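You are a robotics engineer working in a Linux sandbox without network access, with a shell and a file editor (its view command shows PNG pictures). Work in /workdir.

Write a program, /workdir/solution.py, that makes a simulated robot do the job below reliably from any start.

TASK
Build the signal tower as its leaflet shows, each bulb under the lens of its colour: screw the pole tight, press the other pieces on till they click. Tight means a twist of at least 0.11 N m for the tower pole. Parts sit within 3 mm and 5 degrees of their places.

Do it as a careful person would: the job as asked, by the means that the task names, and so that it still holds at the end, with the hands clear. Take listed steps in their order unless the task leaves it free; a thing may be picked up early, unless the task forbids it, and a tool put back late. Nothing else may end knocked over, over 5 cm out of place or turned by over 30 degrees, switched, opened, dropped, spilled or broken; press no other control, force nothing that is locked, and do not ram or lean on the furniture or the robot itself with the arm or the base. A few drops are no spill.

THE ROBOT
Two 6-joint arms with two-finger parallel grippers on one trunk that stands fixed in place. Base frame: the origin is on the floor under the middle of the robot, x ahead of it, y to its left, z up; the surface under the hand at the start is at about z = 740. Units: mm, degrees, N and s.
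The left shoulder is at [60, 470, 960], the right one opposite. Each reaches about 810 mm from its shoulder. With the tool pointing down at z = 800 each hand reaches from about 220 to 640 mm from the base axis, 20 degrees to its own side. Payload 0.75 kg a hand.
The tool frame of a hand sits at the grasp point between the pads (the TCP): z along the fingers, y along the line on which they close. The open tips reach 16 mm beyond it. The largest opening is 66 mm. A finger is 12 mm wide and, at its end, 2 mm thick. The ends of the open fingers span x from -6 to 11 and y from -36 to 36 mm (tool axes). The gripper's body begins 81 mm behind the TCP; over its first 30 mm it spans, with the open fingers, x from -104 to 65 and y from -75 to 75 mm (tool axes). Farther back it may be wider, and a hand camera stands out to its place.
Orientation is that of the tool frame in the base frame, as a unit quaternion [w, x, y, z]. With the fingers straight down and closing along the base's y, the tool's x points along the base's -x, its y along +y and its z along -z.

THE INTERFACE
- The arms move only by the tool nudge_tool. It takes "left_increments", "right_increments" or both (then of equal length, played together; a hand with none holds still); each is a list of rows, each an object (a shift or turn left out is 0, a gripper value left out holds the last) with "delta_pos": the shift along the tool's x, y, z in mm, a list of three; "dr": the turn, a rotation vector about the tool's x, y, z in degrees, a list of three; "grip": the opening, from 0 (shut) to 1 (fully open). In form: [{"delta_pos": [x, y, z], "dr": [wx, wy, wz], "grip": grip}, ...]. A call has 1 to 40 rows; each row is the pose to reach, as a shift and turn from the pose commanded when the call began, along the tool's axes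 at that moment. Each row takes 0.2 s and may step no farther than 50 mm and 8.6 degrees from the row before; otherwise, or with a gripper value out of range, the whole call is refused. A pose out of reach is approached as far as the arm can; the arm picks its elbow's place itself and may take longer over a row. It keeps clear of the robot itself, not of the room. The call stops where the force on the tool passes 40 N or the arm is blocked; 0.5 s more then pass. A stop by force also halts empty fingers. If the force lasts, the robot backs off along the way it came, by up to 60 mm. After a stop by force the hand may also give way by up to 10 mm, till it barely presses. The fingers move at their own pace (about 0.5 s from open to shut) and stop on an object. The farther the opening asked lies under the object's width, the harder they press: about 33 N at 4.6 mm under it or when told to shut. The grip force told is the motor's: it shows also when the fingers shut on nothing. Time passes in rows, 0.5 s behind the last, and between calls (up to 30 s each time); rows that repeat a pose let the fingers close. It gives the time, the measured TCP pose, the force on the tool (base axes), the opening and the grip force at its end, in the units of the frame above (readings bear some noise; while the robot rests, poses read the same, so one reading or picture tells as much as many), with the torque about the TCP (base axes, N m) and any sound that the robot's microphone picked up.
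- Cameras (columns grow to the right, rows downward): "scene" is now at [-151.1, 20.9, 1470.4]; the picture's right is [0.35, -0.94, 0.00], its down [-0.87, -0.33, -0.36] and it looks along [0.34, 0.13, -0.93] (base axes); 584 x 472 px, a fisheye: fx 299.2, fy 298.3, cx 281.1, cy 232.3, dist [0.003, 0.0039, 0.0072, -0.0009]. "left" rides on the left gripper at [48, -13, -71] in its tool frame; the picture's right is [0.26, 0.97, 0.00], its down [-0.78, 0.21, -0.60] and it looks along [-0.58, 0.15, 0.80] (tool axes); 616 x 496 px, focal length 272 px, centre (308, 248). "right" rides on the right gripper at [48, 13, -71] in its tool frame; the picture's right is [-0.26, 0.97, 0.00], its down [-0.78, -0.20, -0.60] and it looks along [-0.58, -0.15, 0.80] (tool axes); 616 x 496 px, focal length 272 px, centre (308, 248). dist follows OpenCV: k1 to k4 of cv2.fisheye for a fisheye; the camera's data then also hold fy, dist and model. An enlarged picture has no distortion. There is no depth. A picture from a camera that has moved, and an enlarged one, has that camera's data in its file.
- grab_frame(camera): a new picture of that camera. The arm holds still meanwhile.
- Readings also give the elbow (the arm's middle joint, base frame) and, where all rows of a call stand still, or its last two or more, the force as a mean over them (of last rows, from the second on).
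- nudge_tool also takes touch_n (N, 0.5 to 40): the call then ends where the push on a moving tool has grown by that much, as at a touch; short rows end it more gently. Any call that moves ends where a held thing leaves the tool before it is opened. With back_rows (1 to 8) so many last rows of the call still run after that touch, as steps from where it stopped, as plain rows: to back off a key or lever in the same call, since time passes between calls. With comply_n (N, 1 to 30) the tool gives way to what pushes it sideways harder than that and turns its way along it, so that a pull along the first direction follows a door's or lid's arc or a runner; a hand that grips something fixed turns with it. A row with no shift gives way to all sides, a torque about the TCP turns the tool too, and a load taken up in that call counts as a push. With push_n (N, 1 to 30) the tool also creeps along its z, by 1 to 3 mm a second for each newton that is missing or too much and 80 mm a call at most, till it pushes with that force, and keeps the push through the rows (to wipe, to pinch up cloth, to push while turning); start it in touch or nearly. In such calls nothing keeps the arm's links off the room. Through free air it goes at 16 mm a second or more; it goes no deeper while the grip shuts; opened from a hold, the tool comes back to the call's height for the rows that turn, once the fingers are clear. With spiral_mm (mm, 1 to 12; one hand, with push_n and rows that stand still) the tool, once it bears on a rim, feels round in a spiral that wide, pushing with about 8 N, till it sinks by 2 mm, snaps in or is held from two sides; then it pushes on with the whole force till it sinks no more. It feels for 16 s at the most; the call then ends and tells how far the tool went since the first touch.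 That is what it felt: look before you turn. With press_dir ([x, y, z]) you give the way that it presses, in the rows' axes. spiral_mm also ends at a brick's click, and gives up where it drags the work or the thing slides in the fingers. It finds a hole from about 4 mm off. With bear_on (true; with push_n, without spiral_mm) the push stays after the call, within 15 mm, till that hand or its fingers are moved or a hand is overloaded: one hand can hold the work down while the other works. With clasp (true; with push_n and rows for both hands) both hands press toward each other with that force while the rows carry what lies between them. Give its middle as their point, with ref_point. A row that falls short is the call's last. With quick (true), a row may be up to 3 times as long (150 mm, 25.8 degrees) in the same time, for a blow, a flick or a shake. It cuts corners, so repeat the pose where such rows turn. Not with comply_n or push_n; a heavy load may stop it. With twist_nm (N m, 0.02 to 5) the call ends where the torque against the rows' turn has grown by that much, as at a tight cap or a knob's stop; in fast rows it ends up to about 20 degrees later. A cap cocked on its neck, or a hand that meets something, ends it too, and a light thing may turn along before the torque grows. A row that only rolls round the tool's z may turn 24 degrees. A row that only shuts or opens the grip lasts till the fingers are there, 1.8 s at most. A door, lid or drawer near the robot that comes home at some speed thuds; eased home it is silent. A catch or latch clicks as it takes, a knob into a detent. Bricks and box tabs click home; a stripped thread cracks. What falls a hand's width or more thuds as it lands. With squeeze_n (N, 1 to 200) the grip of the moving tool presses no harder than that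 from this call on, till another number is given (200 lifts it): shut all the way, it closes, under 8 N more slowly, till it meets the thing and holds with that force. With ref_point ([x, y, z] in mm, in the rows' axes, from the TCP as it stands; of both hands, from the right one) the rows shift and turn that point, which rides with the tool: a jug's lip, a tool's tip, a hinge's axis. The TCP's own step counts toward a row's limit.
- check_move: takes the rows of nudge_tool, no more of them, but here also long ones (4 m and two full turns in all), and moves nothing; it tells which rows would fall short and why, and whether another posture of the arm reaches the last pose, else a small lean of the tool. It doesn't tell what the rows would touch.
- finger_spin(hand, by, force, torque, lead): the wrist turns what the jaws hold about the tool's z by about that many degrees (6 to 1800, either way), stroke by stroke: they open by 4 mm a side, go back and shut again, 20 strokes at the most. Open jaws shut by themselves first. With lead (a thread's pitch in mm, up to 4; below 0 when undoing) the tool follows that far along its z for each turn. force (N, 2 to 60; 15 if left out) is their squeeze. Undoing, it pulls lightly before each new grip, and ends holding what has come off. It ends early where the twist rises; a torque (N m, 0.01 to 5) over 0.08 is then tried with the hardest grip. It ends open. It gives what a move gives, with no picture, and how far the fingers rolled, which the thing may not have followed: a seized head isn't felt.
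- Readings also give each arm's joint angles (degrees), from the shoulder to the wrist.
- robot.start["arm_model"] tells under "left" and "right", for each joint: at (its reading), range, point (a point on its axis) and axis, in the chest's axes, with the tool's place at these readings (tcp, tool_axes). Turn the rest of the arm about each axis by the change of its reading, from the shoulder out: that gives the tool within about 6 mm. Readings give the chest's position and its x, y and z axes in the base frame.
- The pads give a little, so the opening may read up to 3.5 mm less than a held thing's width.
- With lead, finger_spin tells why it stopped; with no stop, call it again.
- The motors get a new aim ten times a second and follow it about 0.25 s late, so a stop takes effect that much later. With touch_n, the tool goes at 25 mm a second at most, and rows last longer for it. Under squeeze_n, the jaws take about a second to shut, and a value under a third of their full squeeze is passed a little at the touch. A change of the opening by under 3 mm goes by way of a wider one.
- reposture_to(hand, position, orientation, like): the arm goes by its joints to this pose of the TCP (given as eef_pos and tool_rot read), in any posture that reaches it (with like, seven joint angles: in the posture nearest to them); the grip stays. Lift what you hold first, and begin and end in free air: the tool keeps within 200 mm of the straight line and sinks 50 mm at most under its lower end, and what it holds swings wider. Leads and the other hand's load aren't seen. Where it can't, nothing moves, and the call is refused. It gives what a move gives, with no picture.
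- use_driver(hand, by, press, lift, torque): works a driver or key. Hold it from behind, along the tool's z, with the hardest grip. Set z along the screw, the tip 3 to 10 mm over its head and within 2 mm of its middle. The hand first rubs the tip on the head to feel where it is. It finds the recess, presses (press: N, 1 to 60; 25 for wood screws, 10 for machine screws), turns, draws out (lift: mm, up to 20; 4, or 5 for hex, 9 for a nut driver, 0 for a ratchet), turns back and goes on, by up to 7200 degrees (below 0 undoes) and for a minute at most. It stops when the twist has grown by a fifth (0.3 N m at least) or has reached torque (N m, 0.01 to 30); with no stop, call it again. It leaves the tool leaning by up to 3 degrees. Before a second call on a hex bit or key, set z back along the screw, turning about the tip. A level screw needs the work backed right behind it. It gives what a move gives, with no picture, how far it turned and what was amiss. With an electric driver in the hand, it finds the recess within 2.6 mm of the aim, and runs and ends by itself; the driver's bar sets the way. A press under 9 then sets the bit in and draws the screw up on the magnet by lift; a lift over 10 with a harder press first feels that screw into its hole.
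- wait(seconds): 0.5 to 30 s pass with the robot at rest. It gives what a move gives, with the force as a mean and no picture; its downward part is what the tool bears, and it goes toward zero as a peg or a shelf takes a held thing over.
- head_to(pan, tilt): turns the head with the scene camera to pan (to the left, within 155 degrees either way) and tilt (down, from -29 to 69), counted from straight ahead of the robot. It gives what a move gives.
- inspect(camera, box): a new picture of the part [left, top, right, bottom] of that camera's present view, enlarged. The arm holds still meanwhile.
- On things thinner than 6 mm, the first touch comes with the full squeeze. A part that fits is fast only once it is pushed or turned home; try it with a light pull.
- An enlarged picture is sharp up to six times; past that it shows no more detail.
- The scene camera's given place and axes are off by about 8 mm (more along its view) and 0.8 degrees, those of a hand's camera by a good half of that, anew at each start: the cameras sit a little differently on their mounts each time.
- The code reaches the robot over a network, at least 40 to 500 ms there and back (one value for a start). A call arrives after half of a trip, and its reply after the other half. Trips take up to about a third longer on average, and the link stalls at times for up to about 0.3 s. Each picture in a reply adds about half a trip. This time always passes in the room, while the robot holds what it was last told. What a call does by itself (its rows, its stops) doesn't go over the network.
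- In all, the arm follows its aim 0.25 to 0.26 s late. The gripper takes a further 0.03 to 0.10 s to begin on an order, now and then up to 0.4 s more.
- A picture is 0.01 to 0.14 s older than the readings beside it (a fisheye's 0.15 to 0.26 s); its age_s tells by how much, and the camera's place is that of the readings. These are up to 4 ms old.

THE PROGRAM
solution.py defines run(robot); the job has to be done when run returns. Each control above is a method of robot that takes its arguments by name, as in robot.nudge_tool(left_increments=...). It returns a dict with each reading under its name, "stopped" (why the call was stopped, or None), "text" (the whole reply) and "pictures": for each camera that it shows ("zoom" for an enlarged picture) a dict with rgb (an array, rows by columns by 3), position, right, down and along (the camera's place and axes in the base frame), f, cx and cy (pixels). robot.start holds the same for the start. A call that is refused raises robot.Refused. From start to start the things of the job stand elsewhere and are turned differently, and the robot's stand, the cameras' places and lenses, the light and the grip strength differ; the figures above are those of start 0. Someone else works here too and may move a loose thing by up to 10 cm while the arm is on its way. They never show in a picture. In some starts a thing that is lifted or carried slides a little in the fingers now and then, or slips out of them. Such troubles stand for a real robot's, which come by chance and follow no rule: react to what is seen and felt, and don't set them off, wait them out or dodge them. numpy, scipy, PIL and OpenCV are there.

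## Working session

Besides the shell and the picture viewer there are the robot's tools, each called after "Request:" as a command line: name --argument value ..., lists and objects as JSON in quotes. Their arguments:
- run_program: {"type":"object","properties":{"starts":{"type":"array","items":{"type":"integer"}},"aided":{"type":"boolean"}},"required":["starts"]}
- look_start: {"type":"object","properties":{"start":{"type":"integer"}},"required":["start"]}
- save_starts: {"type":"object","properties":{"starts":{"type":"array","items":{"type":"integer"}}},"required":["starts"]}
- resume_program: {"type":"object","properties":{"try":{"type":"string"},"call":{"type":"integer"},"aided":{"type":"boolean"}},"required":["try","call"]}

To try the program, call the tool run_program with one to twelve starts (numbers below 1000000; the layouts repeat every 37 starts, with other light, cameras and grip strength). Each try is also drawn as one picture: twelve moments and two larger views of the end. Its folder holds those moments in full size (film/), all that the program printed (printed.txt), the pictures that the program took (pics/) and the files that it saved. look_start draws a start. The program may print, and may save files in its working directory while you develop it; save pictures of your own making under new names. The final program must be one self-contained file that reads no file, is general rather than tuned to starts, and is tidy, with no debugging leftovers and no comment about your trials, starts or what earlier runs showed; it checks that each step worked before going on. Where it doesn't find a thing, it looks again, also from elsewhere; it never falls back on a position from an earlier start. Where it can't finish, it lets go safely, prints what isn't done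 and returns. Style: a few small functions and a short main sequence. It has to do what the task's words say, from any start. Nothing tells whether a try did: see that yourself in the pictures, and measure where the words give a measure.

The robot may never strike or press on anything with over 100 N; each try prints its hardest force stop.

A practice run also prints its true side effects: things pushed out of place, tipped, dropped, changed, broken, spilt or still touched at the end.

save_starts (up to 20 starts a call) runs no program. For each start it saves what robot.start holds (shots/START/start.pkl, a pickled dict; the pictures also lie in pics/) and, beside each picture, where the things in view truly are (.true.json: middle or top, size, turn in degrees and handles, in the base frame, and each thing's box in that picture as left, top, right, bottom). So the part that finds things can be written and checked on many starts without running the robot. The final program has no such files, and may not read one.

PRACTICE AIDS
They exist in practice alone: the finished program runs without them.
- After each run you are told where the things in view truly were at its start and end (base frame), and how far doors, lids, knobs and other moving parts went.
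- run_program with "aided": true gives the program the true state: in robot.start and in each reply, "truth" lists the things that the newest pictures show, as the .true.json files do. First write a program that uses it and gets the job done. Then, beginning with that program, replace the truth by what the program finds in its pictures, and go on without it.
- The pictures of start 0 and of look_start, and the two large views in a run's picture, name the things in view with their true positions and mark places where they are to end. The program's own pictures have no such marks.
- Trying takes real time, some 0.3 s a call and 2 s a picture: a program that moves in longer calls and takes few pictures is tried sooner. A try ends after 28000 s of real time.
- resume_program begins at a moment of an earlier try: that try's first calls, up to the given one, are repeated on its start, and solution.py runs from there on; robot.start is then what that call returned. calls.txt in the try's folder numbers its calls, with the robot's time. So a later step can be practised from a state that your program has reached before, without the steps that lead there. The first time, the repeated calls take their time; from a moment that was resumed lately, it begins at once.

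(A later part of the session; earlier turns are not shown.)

View /workdir/runs/026_start8/film.png

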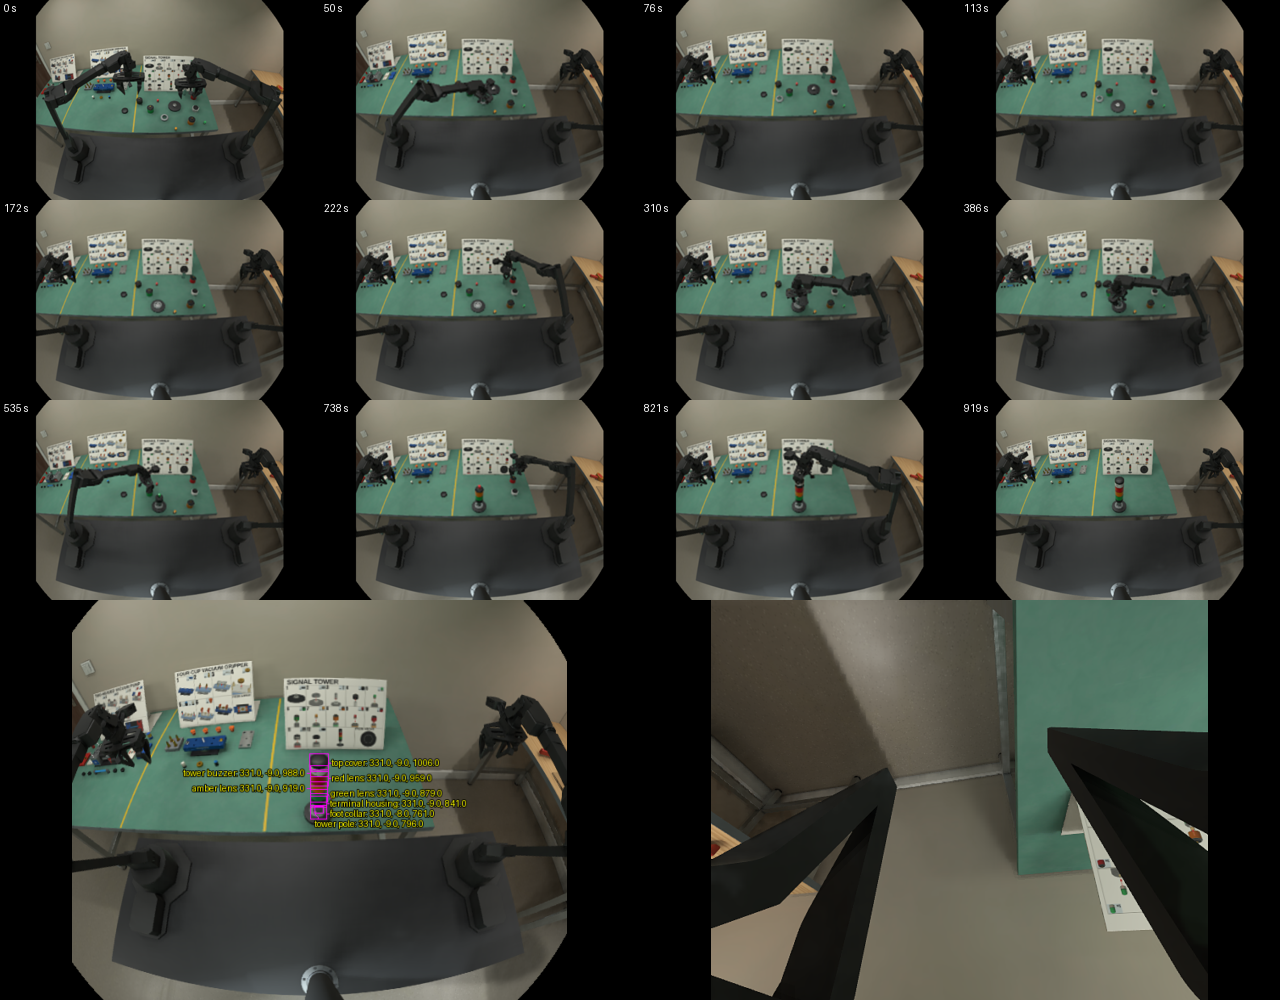

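```bash
cd /workdir; ls dev dev/src runs | head -120; cat dev/build.sh; wc -l dev/src/*
```

```text
dev:
act0.py
act1.py
base.py
build.sh
bundle.py
bundle2.py
c1.py
c2.py
c3.py
col.py
det.py
e1.py
e2.py
e3.py
e4.py
e5.py
e6.py
e7.py
e8.py
fric.py
hov.py
lib0.py
load.py
m0.py
mont.py
obs.pkl
plansim.py
res.py
src
src_026
survey_exp.py
t1.py
tags.py
tail.py
vis0.py
x1.py
x2.py
x3.py

dev/src:
a_head.py
b_shapes.py
c_arm.py
d_view.py
e_find.py
f_hand.py
g_plan.py
h_bench.py
i_skills.py
j_site.py
k_mount.py
z_main.py

runs:
003_start0
004_start0
005_start0
006_start0
007_start0
007_start13
007_start19
007_start2
007_start4
007_start8
008_start0
008_start9
009_start0
010_start0
011_start0
012_start0
013_start0
014_start0
015_start0
016_start0
017_start0
018_start0
019_start0
019_start1
019_start10
019_start11
019_start2
019_start3
019_start4
019_start5
019_start6
019_start7
019_start8
019_start9
020_start0
020_start2
020_start3
020_start5
021_start0
021_start2
022_start0
022_start2
023_start0
024_start0
024_start2
024_start3
024_start4
024_start5
024_start6
025_start0
025_start1
025_start2
025_start3
025_start4
025_start5
025_start6
025_start7
025_start8
025_start9
026_start0
026_start1
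026_start2
026_start3
026_start4
026_start5
#!/bin/bash
cd /workdir; cat dev/src/*.py > solution.py
[ "$1" = final ] || cat dev/tail.py >> solution.py
python -m py_compile solution.py && wc -l solution.py; python -m pyflakes solution.py 2>/dev/null | head
   59 dev/src/a_head.py
  109 dev/src/b_shapes.py
   76 dev/src/c_arm.py
  138 dev/src/d_view.py
  100 dev/src/e_find.py
  181 dev/src/f_hand.py
  123 dev/src/g_plan.py
  101 dev/src/h_bench.py
  141 dev/src/i_skills.py
   80 dev/src/j_site.py
  221 dev/src/k_mount.py
   50 dev/src/z_main.py
 1379 total
```

```bash
cd /workdir/dev/src; cat a_head.py b_shapes.py c_arm.py d_view.py
```

```text
"""Builds the signal tower of the leaflet with both arms.

The head camera finds the parts. The hand cameras then fit each part's outline to the picture, since the
arms' own readings are some millimetres and degrees off. Units: mm, degrees, N; poses are (position, axes).
"""
from collections import namedtuple
from contextlib import suppress
from functools import cache

import cv2
import numpy as np
from scipy.spatial import ConvexHull
from scipy.spatial.transform import Rotation

UP = np.array([0.0, 0.0, 1.0])
TABLE_Z = 740.0


class Trouble(Exception):
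    """A step did not work."""


# ---------------------------------------------------------------- geometry

def unit(v):
    return v / np.maximum(np.linalg.norm(v, axis=-1, keepdims=True), 1e-9)


def distance(a, b):
    return np.linalg.norm(np.subtract(a, b), axis=-1)


def turn(vector):
    return Rotation.from_rotvec(vector, degrees=True).as_matrix()


def turn_vector(axes):
    return Rotation.from_matrix(axes).as_rotvec(degrees=True)


def align(a, b):
    """The smallest rotation that takes direction a to direction b."""
    normal = np.cross(a, b)
    return turn(unit(normal) * np.degrees(np.arctan2(np.linalg.norm(normal), a @ b)))


def angle_between(a, b):
    return np.degrees(np.arccos(np.clip(a @ b, -1, 1)))


def on_table(point):
    return np.array([point[0], point[1], TABLE_Z])


def tool_axes(heading, lean):
    """Fingers pointing down, their tips swung by lean toward the heading."""
    return turn(heading * UP) @ turn([0, -lean, 0]) @ np.diag([-1.0, 1.0, -1.0])


# ---------------------------------------------------------------- the parts

RAY_STEPS = np.geomspace(0.7, 330, 60, dtype=np.float32)


class Shape:
    """A body of revolution: its straight walls, the circles that show as edges, and its radius by height."""

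    def __init__(self, profile, rings, bore=0.0):
        profile = np.array(profile, float)
        self.walls = [(*a, *b) for a, b in zip(profile, profile[1:]) if b[1] - a[1] > 1.5]
        self.rings, self.bore, self.height = list(rings), bore, profile[-1, 1]
        self.radii = np.interp(np.arange(0.05, self.height, 0.1), profile[:, 1], profile[:, 0])

    @property
    def radius(self):
        return self.radii.max()

    def plus(self, other, seat, edges=True):
        """This shape with another one set on its axis, the seat above its base."""
        both = Shape([(0, 0), (0, max(self.height, seat + other.height))], self.rings)
        both.walls = list(self.walls)
        for radii, start in ((self.radii, 0), (other.radii, round(seat * 10))):
            both.radii[start:start + len(radii)] = np.maximum(both.radii[start:start + len(radii)], radii)
        if edges:
            both.walls += [(r0, z0 + seat, r1, z1 + seat) for r0, z0, r1, z1 in other.walls]
            both.rings += [(r, z + seat) for r, z in other.rings]
        return both

    def hides(self, base, axis, points, eye):
        """Which points the body hides from the eye."""
        start, way = np.float32(points - base), np.float32(unit(eye - points))
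        z = (start @ np.float32(axis))[:, None] + (way @ np.float32(axis))[:, None] * RAY_STEPS
        square = (start ** 2).sum(1)[:, None] + (2 * (start * way).sum(1)[:, None] + RAY_STEPS) * RAY_STEPS - z ** 2
        outer = self.radii.take((z * 10).astype(int), mode='clip') - 0.12
        return ((z > 0.1) & (z < self.height - 0.1) & (square < outer ** 2) & (square > 1.02 * self.bore ** 2 - 1)).any(1)

    def cover(self, base, axis=UP):
        return lambda points, eye: self.hides(base, axis, points, eye)

    def outline(self, base, axis, eye, spacing=1.2):
        """Points on the edges that the eye sees, and the edges' directions there."""
        near, side = across(axis, eye - base)
        eye_z, eye_r = (eye - base) @ axis, (eye - base) @ near
        points, tangents = [], []
        for r, z in self.rings:
            t = np.linspace(0, 2 * np.pi, max(8, int(2 * np.pi * r / spacing)), endpoint=False)[:, None]
            points.append(base + z * axis + r * (np.cos(t) * near + np.sin(t) * side))
            tangents.append(np.cos(t) * side - np.sin(t) * near)
        for r0, z0, r1, z1 in self.walls:
            c = (r0 + (r1 - r0) / (z1 - z0) * (eye_z - z0)) / eye_r
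            count = max(1, int((z1 - z0) / spacing))
            for sign in (1, -1) if abs(c) < 1 else ():
                out = c * near + sign * np.sqrt(1 - c * c) * side
                run = (z1 - z0) * axis + (r1 - r0) * out
                points.append(base + z0 * axis + r0 * out + (np.arange(count)[:, None] + 0.5) / count * run)
                tangents.append(np.tile(unit(run), (count, 1)))
        points, tangents = np.vstack(points), np.vstack(tangents)
        seen = ~self.hides(base, axis, points, eye)
        return points[seen], tangents[seen]


def across(axis, toward):
    """Two directions square to the axis, the first as near to the given one as can be."""
    near = unit(toward - axis * (toward @ axis))
    return near, np.cross(axis, near)


SPIGOT = Shape([(21, 0), (21, 4.8), (19.7, 6)], [(21, 4.8), (19.7, 6)])
PIN = Shape([(4, 0), (4, 8), (3, 9)], [(4, 0), (3, 9)])
STUD = Shape([(6, 0), (6, 11), (5, 12)], [(5, 12)])
HEXAGON = Shape([(14, 0), (14, 10)], [])
FOOT = Shape([(50, 0), (50, 13), (49, 14)], [(50, 0), (49.4, 13.7)]).plus(HEXAGON, 14, False).plus(STUD, 24)
COLLAR = Shape([(28, 0), (28, 11), (24, 15)], [(28, 0), (28, 11), (24, 15), (16.5, 15)], bore=16.5)
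POLE = Shape([(12.5, 0), (12.5, 63.5), (12, 64)], [(12.5, 0), (12.3, 63.7), (6.35, 64)])
HOUSING = Shape([(17, 0), (25, 8), (25, 36)], [(17, 0), (25, 8), (25, 36)]).plus(SPIGOT, 36).plus(PIN, 42)
BULB = Shape([(9, 0), (9, 10), (8.5, 10.5), (8.5, 21), (7.5, 25), (0, 28)], [(9, 0), (8.8, 10.2), (7.5, 25)])
LENS = Shape([(25, 0), (25, 40)], [(25, 0), (25, 37), (25, 40)]).plus(SPIGOT, 40).plus(PIN, 46)
BUZZER = Shape([(25, 0), (25, 26)], [(25, z) for z in (0, 11, 21, 26)] + [(21, 26)]).plus(SPIGOT, 26)
COVER = Shape([(25, 0), (25, 12), (15, 14.7), (0, 16)], [(25, 0), (25, 12)])

# seat: height of its base in the finished tower; entry: how far above the seat it first meets the part below;
# hold: height on it where the pads grip; width: across the pads; paint: its colours, each at a radius and height
Part = namedtuple('Part', 'name shape seat entry hold width paint')


def tier(colour, seat):
    return [Part(f'{colour} bulb', BULB, seat + 6, 9, 19, 17, [(colour, 8, 17), (colour, 4, 26)]),
            Part(f'{colour} lens', LENS, seat, 6, 27, 50, [(colour, 24, 15), (colour, 24, 30), ('matt', 14, 46)])]


PARTS = [Part('foot', FOOT, 0, 0, 30, 27, [('matt', 44, 14), ('matt', 34, 14)]),
         Part('collar', COLLAR, 14, 10, 15, 56, [('light', 20, 15), ('light', 25, 14)]),
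         Part('pole', POLE, 24, 12, 40, 25, [('light', 9.5, 64), ('matt', 2, 63), ('mirror', 11, 35)]),
         Part('housing', HOUSING, 74, 14, 24, 50, [('gloss', 24, 12), ('gloss', 24, 30), ('matt', 14, 42)]),
         *tier('green', 110), *tier('amber', 150), *tier('red', 190),
         Part('buzzer', BUZZER, 230, 6, 19, 50, [('light', 24, 25), ('light', 24, 6), ('matt', 14, 32)]),
         Part('cover', COVER, 256, 6, 14, 50, [('gloss', 24, 6), ('matt', 20, 13), ('matt', 6, 15)])]


@cache
def tower_shape(count):
    """The tower with its first parts in place. The collar has play, so its edges don't count."""
    tower = FOOT
    for part in PARTS[1:count]:
        tower = tower.plus(part.shape, part.seat, edges=part.shape is not COLLAR)
    return tower


# ---------------------------------------------------------------- arm kinematics

UPPER_ARM, FOREARM, WRIST_TO_TCP, REACH = 305.8, 300.0, 199.7, 588.0
JOINT_AXES = np.array([[0, 0, 1], [0, 1, 0], [0, 1, 0], [1, 0, 0], [0, 1, 0], [1, 0, 0]], float)
LINKS = [0, UPPER_ARM, FOREARM, 0, WRIST_TO_TCP, 0]
STIFFNESS = np.array([43, 265, 227, 78, 37, 10.4])  # N m per radian
FRICTION = np.array([0.25, 1.2, 0.55, 0.3, 0.35, 0.3])  # how far a joint trails its command
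SAG = np.array([0, 0.4, 0, 0, 0, 0])  # how far its load bends it
RUN_IN = np.array([0.3, 2.6, 1.8, 0.5, -1.2, 0])  # a swing as in going down, wider than the friction's slack
LOWEST = np.array([-100, -150, 10, -110, 13, -165])  # the wrist bends one way only, clear of its singularity
HIGHEST = np.array([100, -11, 160, 110, 118, 165])
FLANGE = turn([0, 90, 0])


def joints_for(shoulder, position, axes, reach=UPPER_ARM + FOREARM - 0.1):
    """Joint angles for a pose; where it is too far, for the nearest pose on the way to it."""
    wrist = position - WRIST_TO_TCP * axes[:, 2] - shoulder
    span = np.clip(np.linalg.norm(wrist), 100, reach)
    pan, rise = np.degrees([np.arctan2(wrist[1], wrist[0]), np.arcsin(unit(wrist)[2])])
    upper, fore = (np.degrees(np.arccos((a * a + span * span - b * b) / (2 * a * span)))
                   for a, b in ((UPPER_ARM, FOREARM), (FOREARM, UPPER_ARM)))
    rest = (turn(pan * UP) @ turn([0, fore - rise, 0])).T @ axes @ FLANGE.T
    wrist_angles = np.arctan2(rest[1, 0], -rest[2, 0]), np.arccos(rest[0, 0]), np.arctan2(rest[0, 1], rest[0, 2])
    return np.r_[pan, -rise - upper, upper + fore, np.degrees(wrist_angles)]


def linkage(shoulder, joints):
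    """The places and axes of the six joints, and the tool's pose."""
    position, frame, places, axes = shoulder, np.eye(3), [], []
    for rotation, axis, length in zip(turn(JOINT_AXES * joints[:, None]), JOINT_AXES, LINKS):
        places.append(position)
        axes.append(frame @ axis)
        frame = frame @ rotation
        position = position + length * frame[:, 0]
    return np.array(places), np.array(axes), (position, frame @ FLANGE)


def straight(start, end, step=35.0, turn_step=7.0):
    """Poses along a straight line, without the first."""
    spin = turn_vector(end[1] @ start[1].T)
    count = int(max(1, np.ceil(distance(end[0], start[0]) / step), np.ceil(np.linalg.norm(spin) / turn_step)))
    return [(start[0] + t * (end[0] - start[0]), turn(t * spin) @ start[1]) for t in np.arange(1, count + 1) / count]


def raised(pose, height):
    return pose[0] + height * UP, pose[1]


def drawn_back(pose, length):
    return pose[0] - length * pose[1][:, 2], pose[1]


def rolled(pose, angle):
    return pose[0], pose[1] @ turn([0, 0, angle])


def reachable(shoulder, pose):
    """The pose, or the nearest one that the arm can take."""
    return linkage(shoulder, joints_for(shoulder, *pose, REACH).clip(LOWEST, HIGHEST))[2]


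def swing(shoulder, start, end):
    """Poses on the way that turns all joints evenly, which stays in reach and off the wrist's singularity."""
    first, last = joints_for(shoulder, *start), joints_for(shoulder, *end)
    count = 1 + int(np.abs(last - first).max() / 7)
    return [linkage(shoulder, joints)[2] for joints in np.linspace(first, last, count + 1)[1:]]


def yielding(shoulder, pose, force):
    """The shift and turn of the command that make the soft joints press the tool down with this force, and only down."""
    places, axes, (tip, _) = linkage(shoulder, joints_for(shoulder, *pose))
    levers = np.cross(axes, tip - places)
    bends = levers @ (-force * UP) / 1000 / STIFFNESS
    return bends @ levers, np.degrees(bends @ axes)


# ---------------------------------------------------------------- fitting outlines to pictures

Fit = namedtuple('Fit', 'base axis score')


class View:
    """A picture with its camera's place. covers are tests that tell which points something nearer hides."""

    def __init__(self, picture, camera=None, covers=()):
        self.eye, self.axes = camera or camera_of(picture)
        self.f, self.centre, self.covers = picture['f'], np.array([picture['cx'], picture['cy']]), list(covers)
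        self.rgb = cv2.GaussianBlur(picture['rgb'].astype(np.float32), (0, 0), 0.9)
        level = 8 * np.sqrt(cv2.GaussianBlur(self.rgb.mean(2), (0, 0), 3) / 100 + 0.1)[..., None]
        self.slopes = cv2.Sobel(self.rgb, -1, 1, 0) / level, cv2.Sobel(self.rgb, -1, 0, 1) / level
        self.maps = {}

    def pixels(self, points):
        local = (points - self.eye) @ self.axes
        return self.centre + self.f * local[..., :2] / np.maximum(local[..., 2:], 1.0)

    def scale(self, point):
        """Pixels to a millimetre at this point."""
        return self.f / max((point - self.eye) @ self.axes[:, 2], 30)

    def frames(self, points):
        pixels = self.pixels(points)
        return np.all((pixels > 3) & (pixels < np.array(self.rgb.shape[1::-1]) - 4), axis=-1)

    def uncovered(self, points):
        return ~np.any([np.zeros(len(points), bool)] + [cover(points, self.eye) for cover in self.covers], axis=0)

    def normals(self, points, tangents):
        along = unit(self.pixels(points + tangents) - self.pixels(points - tangents))
        return along[:, ::-1] * [-1, 1]

    def edges(self, points, normals, reach):
        """How many pixels along its normal each point lies from the likeliest edge, and that edge's clearness."""
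        steps = np.arange(-np.ceil(2.5 * reach + 1), np.ceil(2.5 * reach + 1) + 0.1, 0.5)
        spots = self.pixels(points)[:, None] + normals[:, None] * steps[:, None]
        strength = contrast(*(sample(slope, spots) for slope in self.slopes), *normals.T[:, :, None, None])
        before, here, after = strength[:, :-2], strength[:, 1:-1], strength[:, 2:]
        clearness = np.where((here >= before) & (here > after), here / (here + 4), 0)
        best = np.arange(len(points)), np.argmax(clearness * np.exp(-0.5 * (steps[1:-1] / reach) ** 2), axis=1)
        peak = (before - after)[best] / np.minimum((before - 2 * here + after)[best], -1e-6)
        return steps[1:-1][best[1]] + 0.25 * peak.clip(-1, 1), clearness[best]

    def pose_step(self, points, tangents, pivot, reach, stiffness, pull):
        """The shift and the turn about the pivot that bring the points onto edges, held back by a prior."""
        normals = self.normals(points, tangents)
        offsets, clearness = self.edges(points, normals, reach)
        moves = [*np.eye(3)[:, None], *(np.radians(np.cross(axis, points - pivot)) for axis in np.eye(3))]
        jacobian = np.column_stack([((self.pixels(points + 0.01 * move) - self.pixels(points)) * normals).sum(1) * 100
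                                    for move in moves])
        step = np.zeros(6)
        for _ in range(4):
            weights = 0.15 * clearness / (1 + ((offsets - jacobian @ step) / (0.7 * reach)) ** 2) ** 2 / reach ** 2
            step = np.linalg.solve(jacobian.T @ (jacobian * weights[:, None]) + np.diag(stiffness),
                                   jacobian.T @ (weights * offsets) + stiffness * pull)
        return step[:3], step[3:], np.sum(clearness * np.exp(-0.5 * (offsets / reach) ** 2))

    def edge_maps(self, cell):
        """Coarse maps of how edge-like each place is, for eight directions."""
        maps = self.maps.setdefault(cell, [])
        for angle in np.arange(len(maps), 8) * np.pi / 8:
            strength = contrast(*self.slopes, np.float32(np.cos(angle)), np.float32(np.sin(angle)))
            spread = cv2.dilate(strength / (strength + 4), np.ones((cell // 2 * 2 + 1,) * 2))
            maps.append(cv2.GaussianBlur(spread, (0, 0), 0.6 * cell)[::cell, ::cell])
        return np.array(maps)


def camera_of(picture):
    axes = np.column_stack([picture['right'], picture['down'], picture['along']])
    return np.array(picture['position'], float), Rotation.from_matrix(axes).as_matrix()


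def sample(image, spots):
    return cv2.remap(image, spots.astype(np.float32), None, cv2.INTER_LINEAR, borderMode=cv2.BORDER_REPLICATE)


def contrast(slope_x, slope_y, normal_x, normal_y):
    """How much more the colour changes along the normal than across it."""
    return np.maximum(np.linalg.norm(slope_x * normal_x + slope_y * normal_y, axis=2)
                      - np.linalg.norm(slope_y * normal_x - slope_x * normal_y, axis=2), 0)


def pivot_height(shape):
    return max(shape.height / 2, shape.height - 40)


def refine(view, shape, base, axis, shift=10.0, tilt=4.0, prior=None):
    """Fits a shape that is within about 2 mm. shift and tilt tell how far it may be from the prior pose."""
    height, (base0, axis0) = pivot_height(shape), prior or (base, axis)
    pivot, score = base + height * axis, 0.0
    for reach in (1.6, 1.2, 0.8, 0.6, 0.4, 0.25, 0.25):
        points, tangents = shape.outline(pivot - height * axis, axis, view.eye)
        seen = view.frames(points) & view.uncovered(points)
        if seen.sum() < 10:
            return Fit(base0, axis0, 0.0)
        pull = np.r_[base0 + height * axis0 - pivot, np.degrees(np.cross(axis, axis0))]
        move, spin, support = view.pose_step(points[seen], tangents[seen], pivot, max(1.0, reach * view.scale(pivot)),
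                                             np.repeat([shift, tilt], 3) ** -2.0, pull)
        pivot, axis, score = pivot + move, turn(spin) @ axis, support / max(seen.sum(), 0.3 * len(points))
    return Fit(pivot - height * axis, axis, score)


def locate(view, shape, base, axis, spread, tilt=3.0):
    """Searches the picture for a shape up to spread away from where it is expected, and fits it."""
    height = pivot_height(shape)
    pivot = base + height * axis
    cell = max(1, round(view.scale(pivot)))
    span = int(spread * view.scale(pivot) / cell) + 1
    maps = np.pad(view.edge_maps(cell), ((0, 0), (2 * span,) * 2, (2 * span,) * 2), constant_values=0.1)
    depths = 0.04 * distance(pivot, view.eye) * np.arange(-4, 5)
    near, side = across(axis, view.eye - base)
    tilts = [turn(0.8 * tilt * (np.cos(a) * near + np.sin(a) * side)) @ axis for a in np.arange(6) * np.pi / 3]
    guesses = []
    for lean in [axis] + (tilts if shape.height * np.radians(tilt) > 3.5 else []):
        for depth in depths[np.abs(depths) < 0.7 * spread + 2]:
            middle = pivot + depth * unit(pivot - view.eye)
            points, tangents = shape.outline(middle - height * lean, lean, view.eye, 2.0)
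            seen = view.uncovered(points)
            directions = np.round(np.arctan2(*view.normals(points, tangents).T[::-1]) * 8 / np.pi).astype(int) % 8
            corners = np.round(view.pixels(points) / cell).astype(int) + span
            total, size = np.zeros((2 * span + 1,) * 2, np.float32), 2 * span + 1
            for (u, v), direction in zip(corners[seen], directions[seen]):
                if 0 <= u <= maps.shape[2] - size and 0 <= v <= maps.shape[1] - size:
                    total += maps[direction, v:v + size, u:u + size] - 0.1
            for v, u in np.argwhere(total == cv2.dilate(total, np.ones((5, 5)))):
                moved = middle + view.axes[:, :2] @ [u - span, v - span] * cell / view.scale(middle)
                guesses.append((total[v, u] / max(seen.sum(), 1), moved, lean))
    starts = []
    for _, middle, lean in sorted(guesses, key=lambda guess: -guess[0]):
        if len(starts) < 5 and all(distance(middle, other) > 3 for other, _ in starts):
            starts.append((middle, lean))
    return max((refine(view, shape, middle - height * lean, lean, 10.0, tilt, (middle - height * axis, axis))
                for middle, lean in starts), key=lambda fit: fit.score)
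```

```bash
cd /workdir/dev/src; cat e_find.py f_hand.py g_plan.py
```

```text
# ---------------------------------------------------------------- finding the parts on the table

# Brightness, red less green and blue less green, as logarithms against the table's colour; then their spreads.
PAINTS = {'table': ((-0.1, 0.0, 0.0), (0.4, 0.13, 0.13)), 'mirror': ((-0.42, 0.0, 0.0), (0.25, 0.12, 0.12)),
          'matt': ((-0.6, 0.36, 0.13), (0.4, 0.12, 0.12)), 'gloss': ((-1.4, 0.05, 0.02), (0.45, 0.2, 0.15)),
          'light': ((0.1, 0.3, 0.1), (0.4, 0.13, 0.12)), 'green': ((-0.6, -0.65, -0.42), (0.7, 0.3, 0.2)),
          'amber': ((-0.4, 0.68, -0.68), (0.7, 0.25, 0.35)), 'red': ((-0.5, 1.1, 0.05), (0.7, 0.35, 0.2))}
CELL = 4.0
GRID = np.stack(np.broadcast_arrays(*np.ogrid[200:860:CELL, -520:520:CELL], TABLE_Z), axis=-1)


def mosaic(pictures):
    """Joins enlarged pictures of one camera into one."""
    f = min(picture['f'] for picture in pictures)
    corners = [(np.array([(0, 0), p['rgb'].shape[1::-1]]) - (p['cx'], p['cy'])) * f / p['f'] for p in pictures]
    low, high = np.min(corners, axis=(0, 1)), np.max(corners, axis=(0, 1))
    rgb = np.zeros((*(high - low).astype(int)[::-1], 3), np.uint8)
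    for picture, (corner, _) in zip(pictures, corners):
        placing = np.column_stack([np.eye(2) * f / picture['f'], corner - low])
        cv2.warpAffine(picture['rgb'], placing, rgb.shape[1::-1], rgb, borderMode=cv2.BORDER_TRANSPARENT)
    return {**pictures[0], 'rgb': rgb, 'f': f, 'cx': -low[0], 'cy': -low[1]}


def paint_maps(view):
    """For each paint, how much every pixel looks like it."""
    red, green, blue = np.log(view.rgb + 8).transpose(2, 0, 1)
    colours = np.dstack([(red + green + blue) / 3, red - green, blue - green])
    greenish = (colours[..., 1] < -0.18) & (np.abs(colours[..., 2] + 0.12) < 0.25) & (green > 4)
    colours -= np.median(colours[greenish], axis=0) if greenish.any() else 0
    return {name: np.exp(-0.5 * (((colours - np.float32(mean)) / np.float32(spread)) ** 2).sum(2))
            for name, (mean, spread) in PAINTS.items()}


def paint_score(view, maps, part, bases, axis=UP):
    """How well the colours fit the part at each of these places, less how far its main colour runs on outside it."""
    toward = view.eye - bases
    near = unit(toward - np.outer(toward @ axis, axis))[:, None]
    side = np.cross(axis, near)

    def likeness(paint, radius, height, angles):
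        t = np.radians(angles)[:, None]
        points = bases[:, None] + height * axis + radius * (np.cos(t) * near + np.sin(t) * side)
        return sample(maps[paint], view.pixels(points))

    inside = np.mean([likeness(*spot, [-65, -35, 0, 35, 65]).mean(1) for spot in part.paint], axis=0)
    paint, outer = part.paint[0][0], part.shape.radius + 8
    outside = np.hstack([likeness(paint, outer, part.paint[0][2], [-90, 90]), likeness(paint, outer, 0, [0]),
                         likeness(paint, outer, part.shape.height, [180])])
    return inside - 0.6 * outside.mean(1)


def table_mask(view, maps):
    """Which cells of the grid are table, with what stands on it closed over."""
    bare = (sample(maps['table'], view.pixels(GRID)) > 0.3) & view.frames(GRID)
    bare = np.pad(cv2.morphologyEx(bare.astype(np.uint8), cv2.MORPH_OPEN, np.ones((3, 3))), 40)
    return cv2.morphologyEx(bare, cv2.MORPH_CLOSE, np.ones((36, 36)))[41:-39, 41:-39] > 0


def candidates_for(view, maps, part, spots):
    """Up to three places where both the colours and the outline of the part fit, each with its merit."""
    paint, radius, height = part.paint[0]
    marks = spots + radius * unit((view.eye - spots) * [1, 1, 0]) + height * UP
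    likely = sample(maps[paint], view.pixels(marks)[:, None])[:, 0] > 0.15
    spots = spots[likely][view.uncovered(marks[likely])]
    scores = paint_score(view, maps, part, spots) if len(spots) else np.zeros(1)
    for _ in range(3):
        if scores.max() < 0.3:
            return
        spot, colour, height = spots[scores.argmax()], scores.max(), pivot_height(part.shape)
        scores[distance(spots, spot) < 30] = 0
        fit = locate(view, part.shape, spot, UP, max(8, 0.4 * part.shape.radius), 1.0)
        ray = fit.base + height * fit.axis - view.eye
        if fit.score > 0.4:
            yield colour + 2 * fit.score, part, on_table(view.eye + ray * (TABLE_Z + height - view.eye[2]) / ray[2])


def find_parts(view, maps, parts):
    """Where those of the parts stand that this view shows clearly, by name. The first part is sought first."""
    spots, found = GRID[table_mask(view, maps)], {}
    for group in (parts[:1], parts, parts) if len(spots) else ():
        candidates = [candidate for part in group if part.name not in found
                      for candidate in candidates_for(view, maps, part, spots)]
        for _, part, place in sorted(candidates, key=lambda candidate: -candidate[0]):
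            if part.name not in found and all(distance(place, other) > 28 for other in found.values()):
                found[part.name] = place
                view.covers.append(part.shape.cover(place))
    return found


def leaflet_posts(table):
    """Upright cylinders (x, y, radius, top) that stand for what rises behind the free table, as the leaflets do."""
    behind = np.maximum.accumulate(table, axis=0) & ~table
    depth = cv2.distanceTransform(behind.astype(np.uint8), cv2.DIST_L2, 5) * CELL
    posts = []
    for inset, radius, height in ((20, 20, 110), (60, 30, 270)):
        for contour in cv2.findContours(np.uint8(depth > inset), cv2.RETR_EXTERNAL, cv2.CHAIN_APPROX_NONE)[0]:
            posts += [(*GRID[row, column, :2], radius, TABLE_Z + height) for column, row in contour[::6, 0]]
    return posts


# ---------------------------------------------------------------- one arm with its gripper and camera

OPEN_WIDTH = 66.0
PAD = np.array([2.0, 0.0, 4.0])  # the middle of the pads, in tool axes
TIP_NEAR, TIP_FAR = np.array([9.75, 0.35, 16.6]), np.array([-0.2, 0, 15.6])  # a finger's corners, y from its pad
BACK_NEAR, BACK_FAR = np.array([15.4, 16, -15]), np.array([-17, 4.65, -30])
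FINGER = [np.array([TIP_NEAR, TIP_FAR, (9.75, 2, 16), (0, 2, 16), (20, 29, -41), (20, 5.8, -41), (-28, 7.7, -60),
                    (-28, 30, -60), (20, 7.7, -60)]),
          np.array([(x, y, z) for y in (6, 36) for x, z in ((20, -41), (29, -44), (32, -52), (30, -62), (0, -62))])]


def both_fingers(points, width):
    return [(points + [0, width / 2, 0]) * [1, side, 1] for side in (1, -1)]


def finger_cover(pose, width):
    hulls = [ConvexHull(pose[0] + corners @ pose[1].T).equations
             for piece in FINGER for corners in both_fingers(piece, width)]

    def cover(points, eye):
        hidden = np.zeros(len(points), bool)
        for planes in hulls:
            rate = (points - eye) @ planes[:, :3].T
            crossing = (0.6 - planes[:, :3] @ eye - planes[:, 3]) / np.where(np.abs(rate) < 1e-9, 1e-9, rate)
            hidden |= np.where(rate < 0, crossing, 0).max(1) < np.where(rate >= 0, crossing, 1).min(1).clip(max=1)
        return hidden
    return cover


def camera_by_fingers(picture, told, width):
    """The hand camera's true place and axes in the tool frame, from the fingers' edges in its picture."""
    view = View(picture, told)
    lines = [(a + np.linspace(0.12, 0.9, count)[:, None] * (b - a), unit(b - a))
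             for a, b, count in ((TIP_NEAR, BACK_NEAR, 24), (TIP_NEAR, TIP_FAR, 8), (TIP_FAR, BACK_FAR, 30))]
    points = np.vstack(both_fingers(np.vstack([line for line, _ in lines]), width))
    tangents = np.vstack(both_fingers(np.vstack([np.tile(way, (len(line), 1)) for line, way in lines]), 0))
    shifts = np.mgrid[-12:12.1:1.5, -12:12.1:1.5, -12:12.1:1.5].reshape(3, -1).T
    grey, normals = cv2.GaussianBlur(view.rgb.mean(2), (0, 0), 3), view.normals(points, tangents)
    one, other = (sample(grey, view.pixels(points - shifts[:, None]) + gap * normals) for gap in (4, -4))
    view.eye = view.eye + shifts[np.minimum(np.abs(one - other), 60).mean(1).argmax()]
    turned = np.zeros(3)
    for reach in (6, 4, 3, 2, 1.5, 1, 1):
        move, spin, _ = view.pose_step(points, tangents, view.eye, reach, np.repeat([1e-3, 1], 3), np.r_[0, 0, 0, -turned])
        view.eye, view.axes, turned = view.eye - move, turn(-spin) @ view.axes, turned + spin
    return view.eye, view.axes


class Hand:
    """read: the pose that the motors give; aim: the one last commanded; error: the turn from read to true axes."""

    def __init__(self, robot, side):
        self.robot, self.side, self.lens = robot, side, robot.start['pictures'][side]
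        self.shoulder = np.add(robot.start['chest position'], robot.start['arm_model'][side]['point'][1])
        self.snaps = self.pops = 0  # the joints heard to click home, and to come apart
        self.take(robot.start)
        self.aim, self.error = self.read, np.eye(3)
        eye, axes = camera_of(self.lens)
        self.told_mount = (eye - self.read[0]) @ self.read[1], self.read[1].T @ axes
        self.mount = camera_by_fingers(self.lens, self.told_mount, self.width)
        self.load = self.grasped = None  # the part in the fingers; its base and axis in the tool frame
        self.sighting = None  # the tower's base and the error, as this hand last saw them there
        self.misses = []  # the axes of the grasps that have just failed

    def take(self, reply):
        w, x, y, z = reply[self.side + '_tool_rot']
        self.read = np.array(reply[self.side + '_eef_pos']), Rotation.from_quat([x, y, z, w]).as_matrix()
        self.width = reply[self.side + '_width']
        heard = ' '.join(line for line in reply['text'].splitlines() if line.startswith('heard'))
        self.snaps, self.pops = self.snaps + heard.count('snap'), self.pops + heard.count('pop')

    @property
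    def pose(self):
        return self.read[0], self.error @ self.read[1]

    @property
    def camera(self):
        position, axes = self.pose
        return position + axes @ self.mount[0], axes @ self.mount[1]

    @property
    def held(self):
        """Base and axis of the part in the fingers."""
        position, axes = self.pose
        return position + axes @ self.grasped[0], axes @ self.grasped[1]

    def note_held(self, base, axis):
        position, axes = self.pose
        self.grasped = (base - position) @ axes, axis @ axes

    def heading(self, point):
        return np.degrees(np.arctan2(*(point - self.shoulder)[1::-1]))

    def radial(self, point):
        return distance(point[..., :2], self.shoulder[:2])

    def send(self, poses, grip=None, may_stop=False, **options):
        """Commands the poses as rows, and gives why it stopped early, if it may."""
        for first in range(0, len(poses), 40):
            (origin, frame), batch = self.aim, poses[first:first + 40]
            rows = [{'delta_pos': ((position - origin) @ frame).tolist(), 'dr': turn_vector(frame.T @ axes).tolist(),
                     **({} if grip is None else {'grip': grip})} for position, axes in batch]
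            reply = self.robot.nudge_tool(**{self.side + '_increments': rows}, **options)
            self.take(reply)
            self.aim = self.read if reply['stopped'] or 'out of reach' in reply['text'] else batch[-1]
            if reply['stopped'] and not may_stop:
                raise Trouble(f'the {self.side} arm was stopped: {reply["stopped"]}')
            if reply['stopped']:
                return reply['stopped']

    def play(self, poses, **options):
        """Goes through the poses, with more between them where they lie too far apart."""
        return self.send([pose for a, b in zip([self.aim] + poses, poses) for pose in straight(a, b, 45, 8.2)], **options)

    def roll(self, angle, step, **options):
        count = int(np.ceil(abs(angle) / step))
        return self.send([rolled(self.aim, angle * (k + 1) / count) for k in range(count)], **options)

    def glide(self, pose):
        """Goes straight from where the tool is, with each joint's command ahead of it by what friction takes."""
        path = np.array([joints_for(self.shoulder, *step, REACH).clip(LOWEST, HIGHEST)
                         for step in [self.read] + straight(self.read, pose, 12)])
        commands = path - SAG + FRICTION * np.tanh(np.gradient(path, axis=0) / 0.15)
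        self.play([linkage(self.shoulder, joints)[2] for joints in commands], may_stop=True)

    def rise(self, height):
        self.glide(raised(self.read, height))

    def grip(self, opening, **options):
        self.send([self.aim] * 3, grip=opening, **options)

    def settle(self, pose, tolerance=0.8, run_in=True):
        """Brings the soft arm to a true pose. The run-in, a small swing from above, makes its joints lag alike each time."""
        goal = joints_for(self.shoulder, pose[0], self.error.T @ pose[1])
        for _ in range(3):
            gain = np.interp(distance(pose[0], self.read[0]), (1, 5), (0.6, 1))
            command = joints_for(self.shoulder, *self.aim) + gain * (goal - joints_for(self.shoulder, *self.read))
            shares = (1, 1, 0.6, 0.3, 0.1, 0, 0) if run_in else (0, 0)
            path = [linkage(self.shoulder, command - share * RUN_IN)[2] for share in shares]
            self.play(straight(self.aim, path[0], 25 if run_in else 6, 5) + path[1:])
            if self.read[0][2] - self.aim[0][2] > 30:
                raise Trouble(f'the {self.side} hand meets something on its way down')
            if np.linalg.norm((pose[0] - self.read[0]) * [1, 1, 0.3]) < tolerance:
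                return

    def press(self, pose, force, **options):
        """Goes slowly to the command that lies this force beyond the pose."""
        shift, spin = yielding(self.shoulder, self.read, force)
        target = pose[0] + shift, turn(spin) @ pose[1]
        return self.play(straight(self.aim, target, 4, 1) + [target], **options)

    def let_go(self):
        """Takes the pressure off and opens."""
        self.load = None
        self.play(straight(self.aim, self.read, 12, 2), may_stop=True)
        for _ in range(3):
            if self.width < OPEN_WIDTH - 3:
                self.grip(1, may_stop=True)

    def look(self, *bodies):
        """An enlarged view of upright cylinders, each given as (base, radius, height)."""
        angles = np.arange(8) * np.pi / 4
        circle = np.column_stack([np.cos(angles), np.sin(angles), 0 * angles])
        points = np.vstack([base + radius * circle + z * UP for base, radius, height in bodies for z in (0, height)])
        local = (points - self.camera[0]) @ self.camera[1]
        pixels = [self.lens['cx'], self.lens['cy']] + self.lens['f'] * local[:, :2] / np.maximum(local[:, 2:], 10)
        size = np.array(self.lens['rgb'].shape[1::-1])
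        low, high = pixels.min(0).clip(0, size - 60), pixels.max(0).clip(60, size)
        box = np.r_[np.minimum(low, high - 60), high].round().astype(int).tolist()
        picture = self.robot.inspect(camera=self.side, box=box)['pictures']['zoom']
        eye, axes = camera_of(picture)  # the arm creeps, and the picture tells where it has got to
        axes = axes @ self.told_mount[1].T
        self.read = eye - axes @ self.told_mount[0], axes
        return View(picture, self.camera, [finger_cover(self.pose, self.width)])

    def level_by(self, fit):
        """Corrects the error by something that truly stands upright, and gives where its base is then."""
        correction = align(fit.axis, UP)
        self.error = correction @ self.error
        return self.read[0] + correction @ (fit.base - self.read[0])


# ---------------------------------------------------------------- keeping clear of things

FINGER_POINTS = [(x, side * (OPEN_WIDTH / 2 + y), z) for side in (1, -1)
                 for z, thick, far, near in ((15, 2, 0, 10), (3, 8, -5, 12), (-10, 13, -10, 14), (-24, 20, -15, 17),
                                             (-42, 32, -21, 26), (-60, 36, -28, 32))
                 for y in (0, thick) for x in (far, (far + near) / 2, near)]
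BODY_POINTS = [(x, side * y, z) for side in (1, -1) for z in (-81, -115)
               for x, y in ((-104, 0), (-104, 28), (-70, 28), (-38, 50), (-38, 75), (0, 75), (38, 75), (38, 50), (0, 0))]
CAMERA_POINTS = [(65, y, z) for y in (-32, 0, 32) for z in (-62, -110)]
TOOL_POINTS = np.array(FINGER_POINTS + BODY_POINTS + CAMERA_POINTS, float)
EASY = 9  # the cost up to which a grasp has room and reach enough
APPROACH_Z = TABLE_Z + 100  # from this height down, a hand steers by its camera


def clearance(hand, poses, posts):
    """The least room between the arm with its load, in any of these poses, and the posts or the table."""
    balls = []
    for position, axes in poses:
        places = linkage(hand.shoulder, joints_for(hand.shoulder, position, axes))[0]
        tool = np.column_stack([position + TOOL_POINTS @ axes.T, np.zeros(len(TOOL_POINTS))])
        arm = [np.r_[places[3] + t * (places[2] - places[3]), 38] for t in (0, 0.15, 0.3, 0.5, 0.75)]
        arm += [np.r_[position - back * axes[:, 2], 42] for back in (130, 165)]
        if hand.load:
            base, axis = position + axes @ hand.grasped[0], axes @ hand.grasped[1]
            rim = hand.load.shape.radius * np.array(across(axis, np.array([1.0, 0.3, 0.1])))
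            arm += [np.r_[base + offset, 0] for offset in (0, *rim, *-rim)]
        balls += [tool, arm]
    over_table = min((np.array(group)[len(FINGER_POINTS):, 2] - TABLE_Z).min() for group in balls[::2])
    balls = np.vstack(balls)
    beside, above = distance(balls[:, None, :2], posts[:, :2]) - posts[:, 2], balls[:, 2:3] - posts[:, 3]
    gaps = np.where((beside > 0) & (above > 0), np.hypot(beside, above), np.maximum(beside, above))
    return min(over_table, (gaps - balls[:, 3:]).min())


def strain(hand, pose):
    """By how many millimetres and degrees the pose is beyond what the arm can take."""
    position, axes = reachable(hand.shoulder, pose)
    return distance(position, pose[0]) + np.linalg.norm(turn_vector(axes.T @ pose[1]))


def travel(hand, pose, posts, **options):
    """Up, across and down to a true pose, no higher than it takes to pass everything with room to spare."""
    start, end, routes = hand.aim, (pose[0], hand.error.T @ pose[1]), []
    for height in np.arange(max(hand.read[0][2], end[0][2]), TABLE_Z + 400, 20):
        rise, fall = ([reachable(hand.shoulder, step) for step in straight(a, raised(a, max(0, height + 12 - a[0][2])))]
                      for a in (start, end))
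        crossing = swing(hand.shoulder, rise[-1], fall[-1])
        room = min(clearance(hand, rise[-1:] + crossing, posts) - 40, clearance(hand, rise + fall, posts) - 8, 0)
        routes.append((room, rise + crossing + fall[-2::-1] + [reachable(hand.shoulder, end)]))
        if room == 0:
            break
    hand.play(max(routes, key=lambda route: route[0])[1], **options)


def grasp_pose(part, base, axes):
    """The tool's pose that grips an upright part, with the finger tips just clear of what it stands on."""
    pad = PAD * [part.shape is not POLE, 1, 1]
    tip_depth = max((axes @ (pad - tip))[2] for tip in (TIP_NEAR, TIP_FAR))
    return base + max(part.hold, tip_depth + 2) * UP - axes @ pad, axes


def approach(pose):
    """Where the way to a grasp begins: back along the fingers, so that the camera has the part in view."""
    return drawn_back(pose, max(50, APPROACH_Z - pose[0][2]) / -pose[1][2, 2])


def grasp_cost(hand, part, base, axes, posts):
    """What speaks against gripping or setting down like this: too little room, or too long a reach."""
    low = grasp_pose(part, base, axes)
    high = approach(low)
    overreach = strain(hand, low) + 0.3 * max(strain(hand, high), strain(hand, raised(low, 70)))
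    if overreach > 12:
        return np.inf
    above = [raised(low, height) for height in (45, 100, 170, 240)] + [raised(high, height) for height in (80, 160)]
    room = clearance(hand, [low] + straight(low, high) + [reachable(hand.shoulder, pose) for pose in above], posts)
    failed = sum(np.linalg.norm(turn_vector(axes.T @ other)) < 40 for other in hand.misses)
    return overreach + 4 * failed + 0.2 * max(0, 25 - room) + 1.0 * max(0, 12 - room) + 5 * max(0, 4 - room)


def best_grasp(hand, part, base, lean, posts, limit=np.inf):
    """The cost and the axes of the best way to grip with this lean, turned as little as can be."""
    best = limit, None
    for offset in sorted(range(-150, 151, 15), key=abs):
        if 0.02 * abs(offset) < best[0]:
            axes = tool_axes(hand.heading(base) + offset, lean)
            best = min(best, (0.02 * abs(offset) + grasp_cost(hand, part, base, axes, posts), axes), key=lambda b: b[0])
    return best if best[1] is not None else (np.inf, None)


Plan = namedtuple('Plan', 'cost hand lean axes')


def plan_grasp(hands, part, base, posts, lean_cost):
    """Chooses the hand, the lean and the heading for a pick. lean_cost(hand, lean) stands for what follows it."""
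    best = Plan(np.inf, None, None, None)
    options = [(lean_cost(hand, lean), hand, lean) for hand in hands if hand.radial(base) < 790
               for lean in range(0, 50, 4)]
    for later, hand, lean in sorted(options, key=lambda option: option[0]):
        if later < best.cost:
            cost, axes = best_grasp(hand, part, base, lean, posts, best.cost - later)
            best = min(best, Plan(later + cost, hand, lean, axes), key=lambda plan: plan.cost)
    return best


def over_tower(hand, part, base, lean, gap):
    """The pose that holds the part this far above its seat."""
    return grasp_pose(part, base + (part.seat + gap) * UP, tool_axes(hand.heading(base), lean))


def safe_gap(part):
    """How far above its seat a part is well over all of the tower."""
    return tower_shape(PARTS.index(part)).height - part.seat + 22


def mounting_cost(hand, part, base, lean):
    """What speaks against this lean at the tower. Some lean lets the camera see past the part; the pole takes none."""
    overreach = strain(hand, over_tower(hand, part, base, lean, 0)) \
        + 0.4 * strain(hand, over_tower(hand, part, base, lean, safe_gap(part)))
    if overreach > 12 or (part.shape is POLE and lean):
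        return np.inf
    return overreach + (0 if part.shape is POLE else 0.15 * abs(lean - (8 if part.shape is COLLAR else 16)))
```

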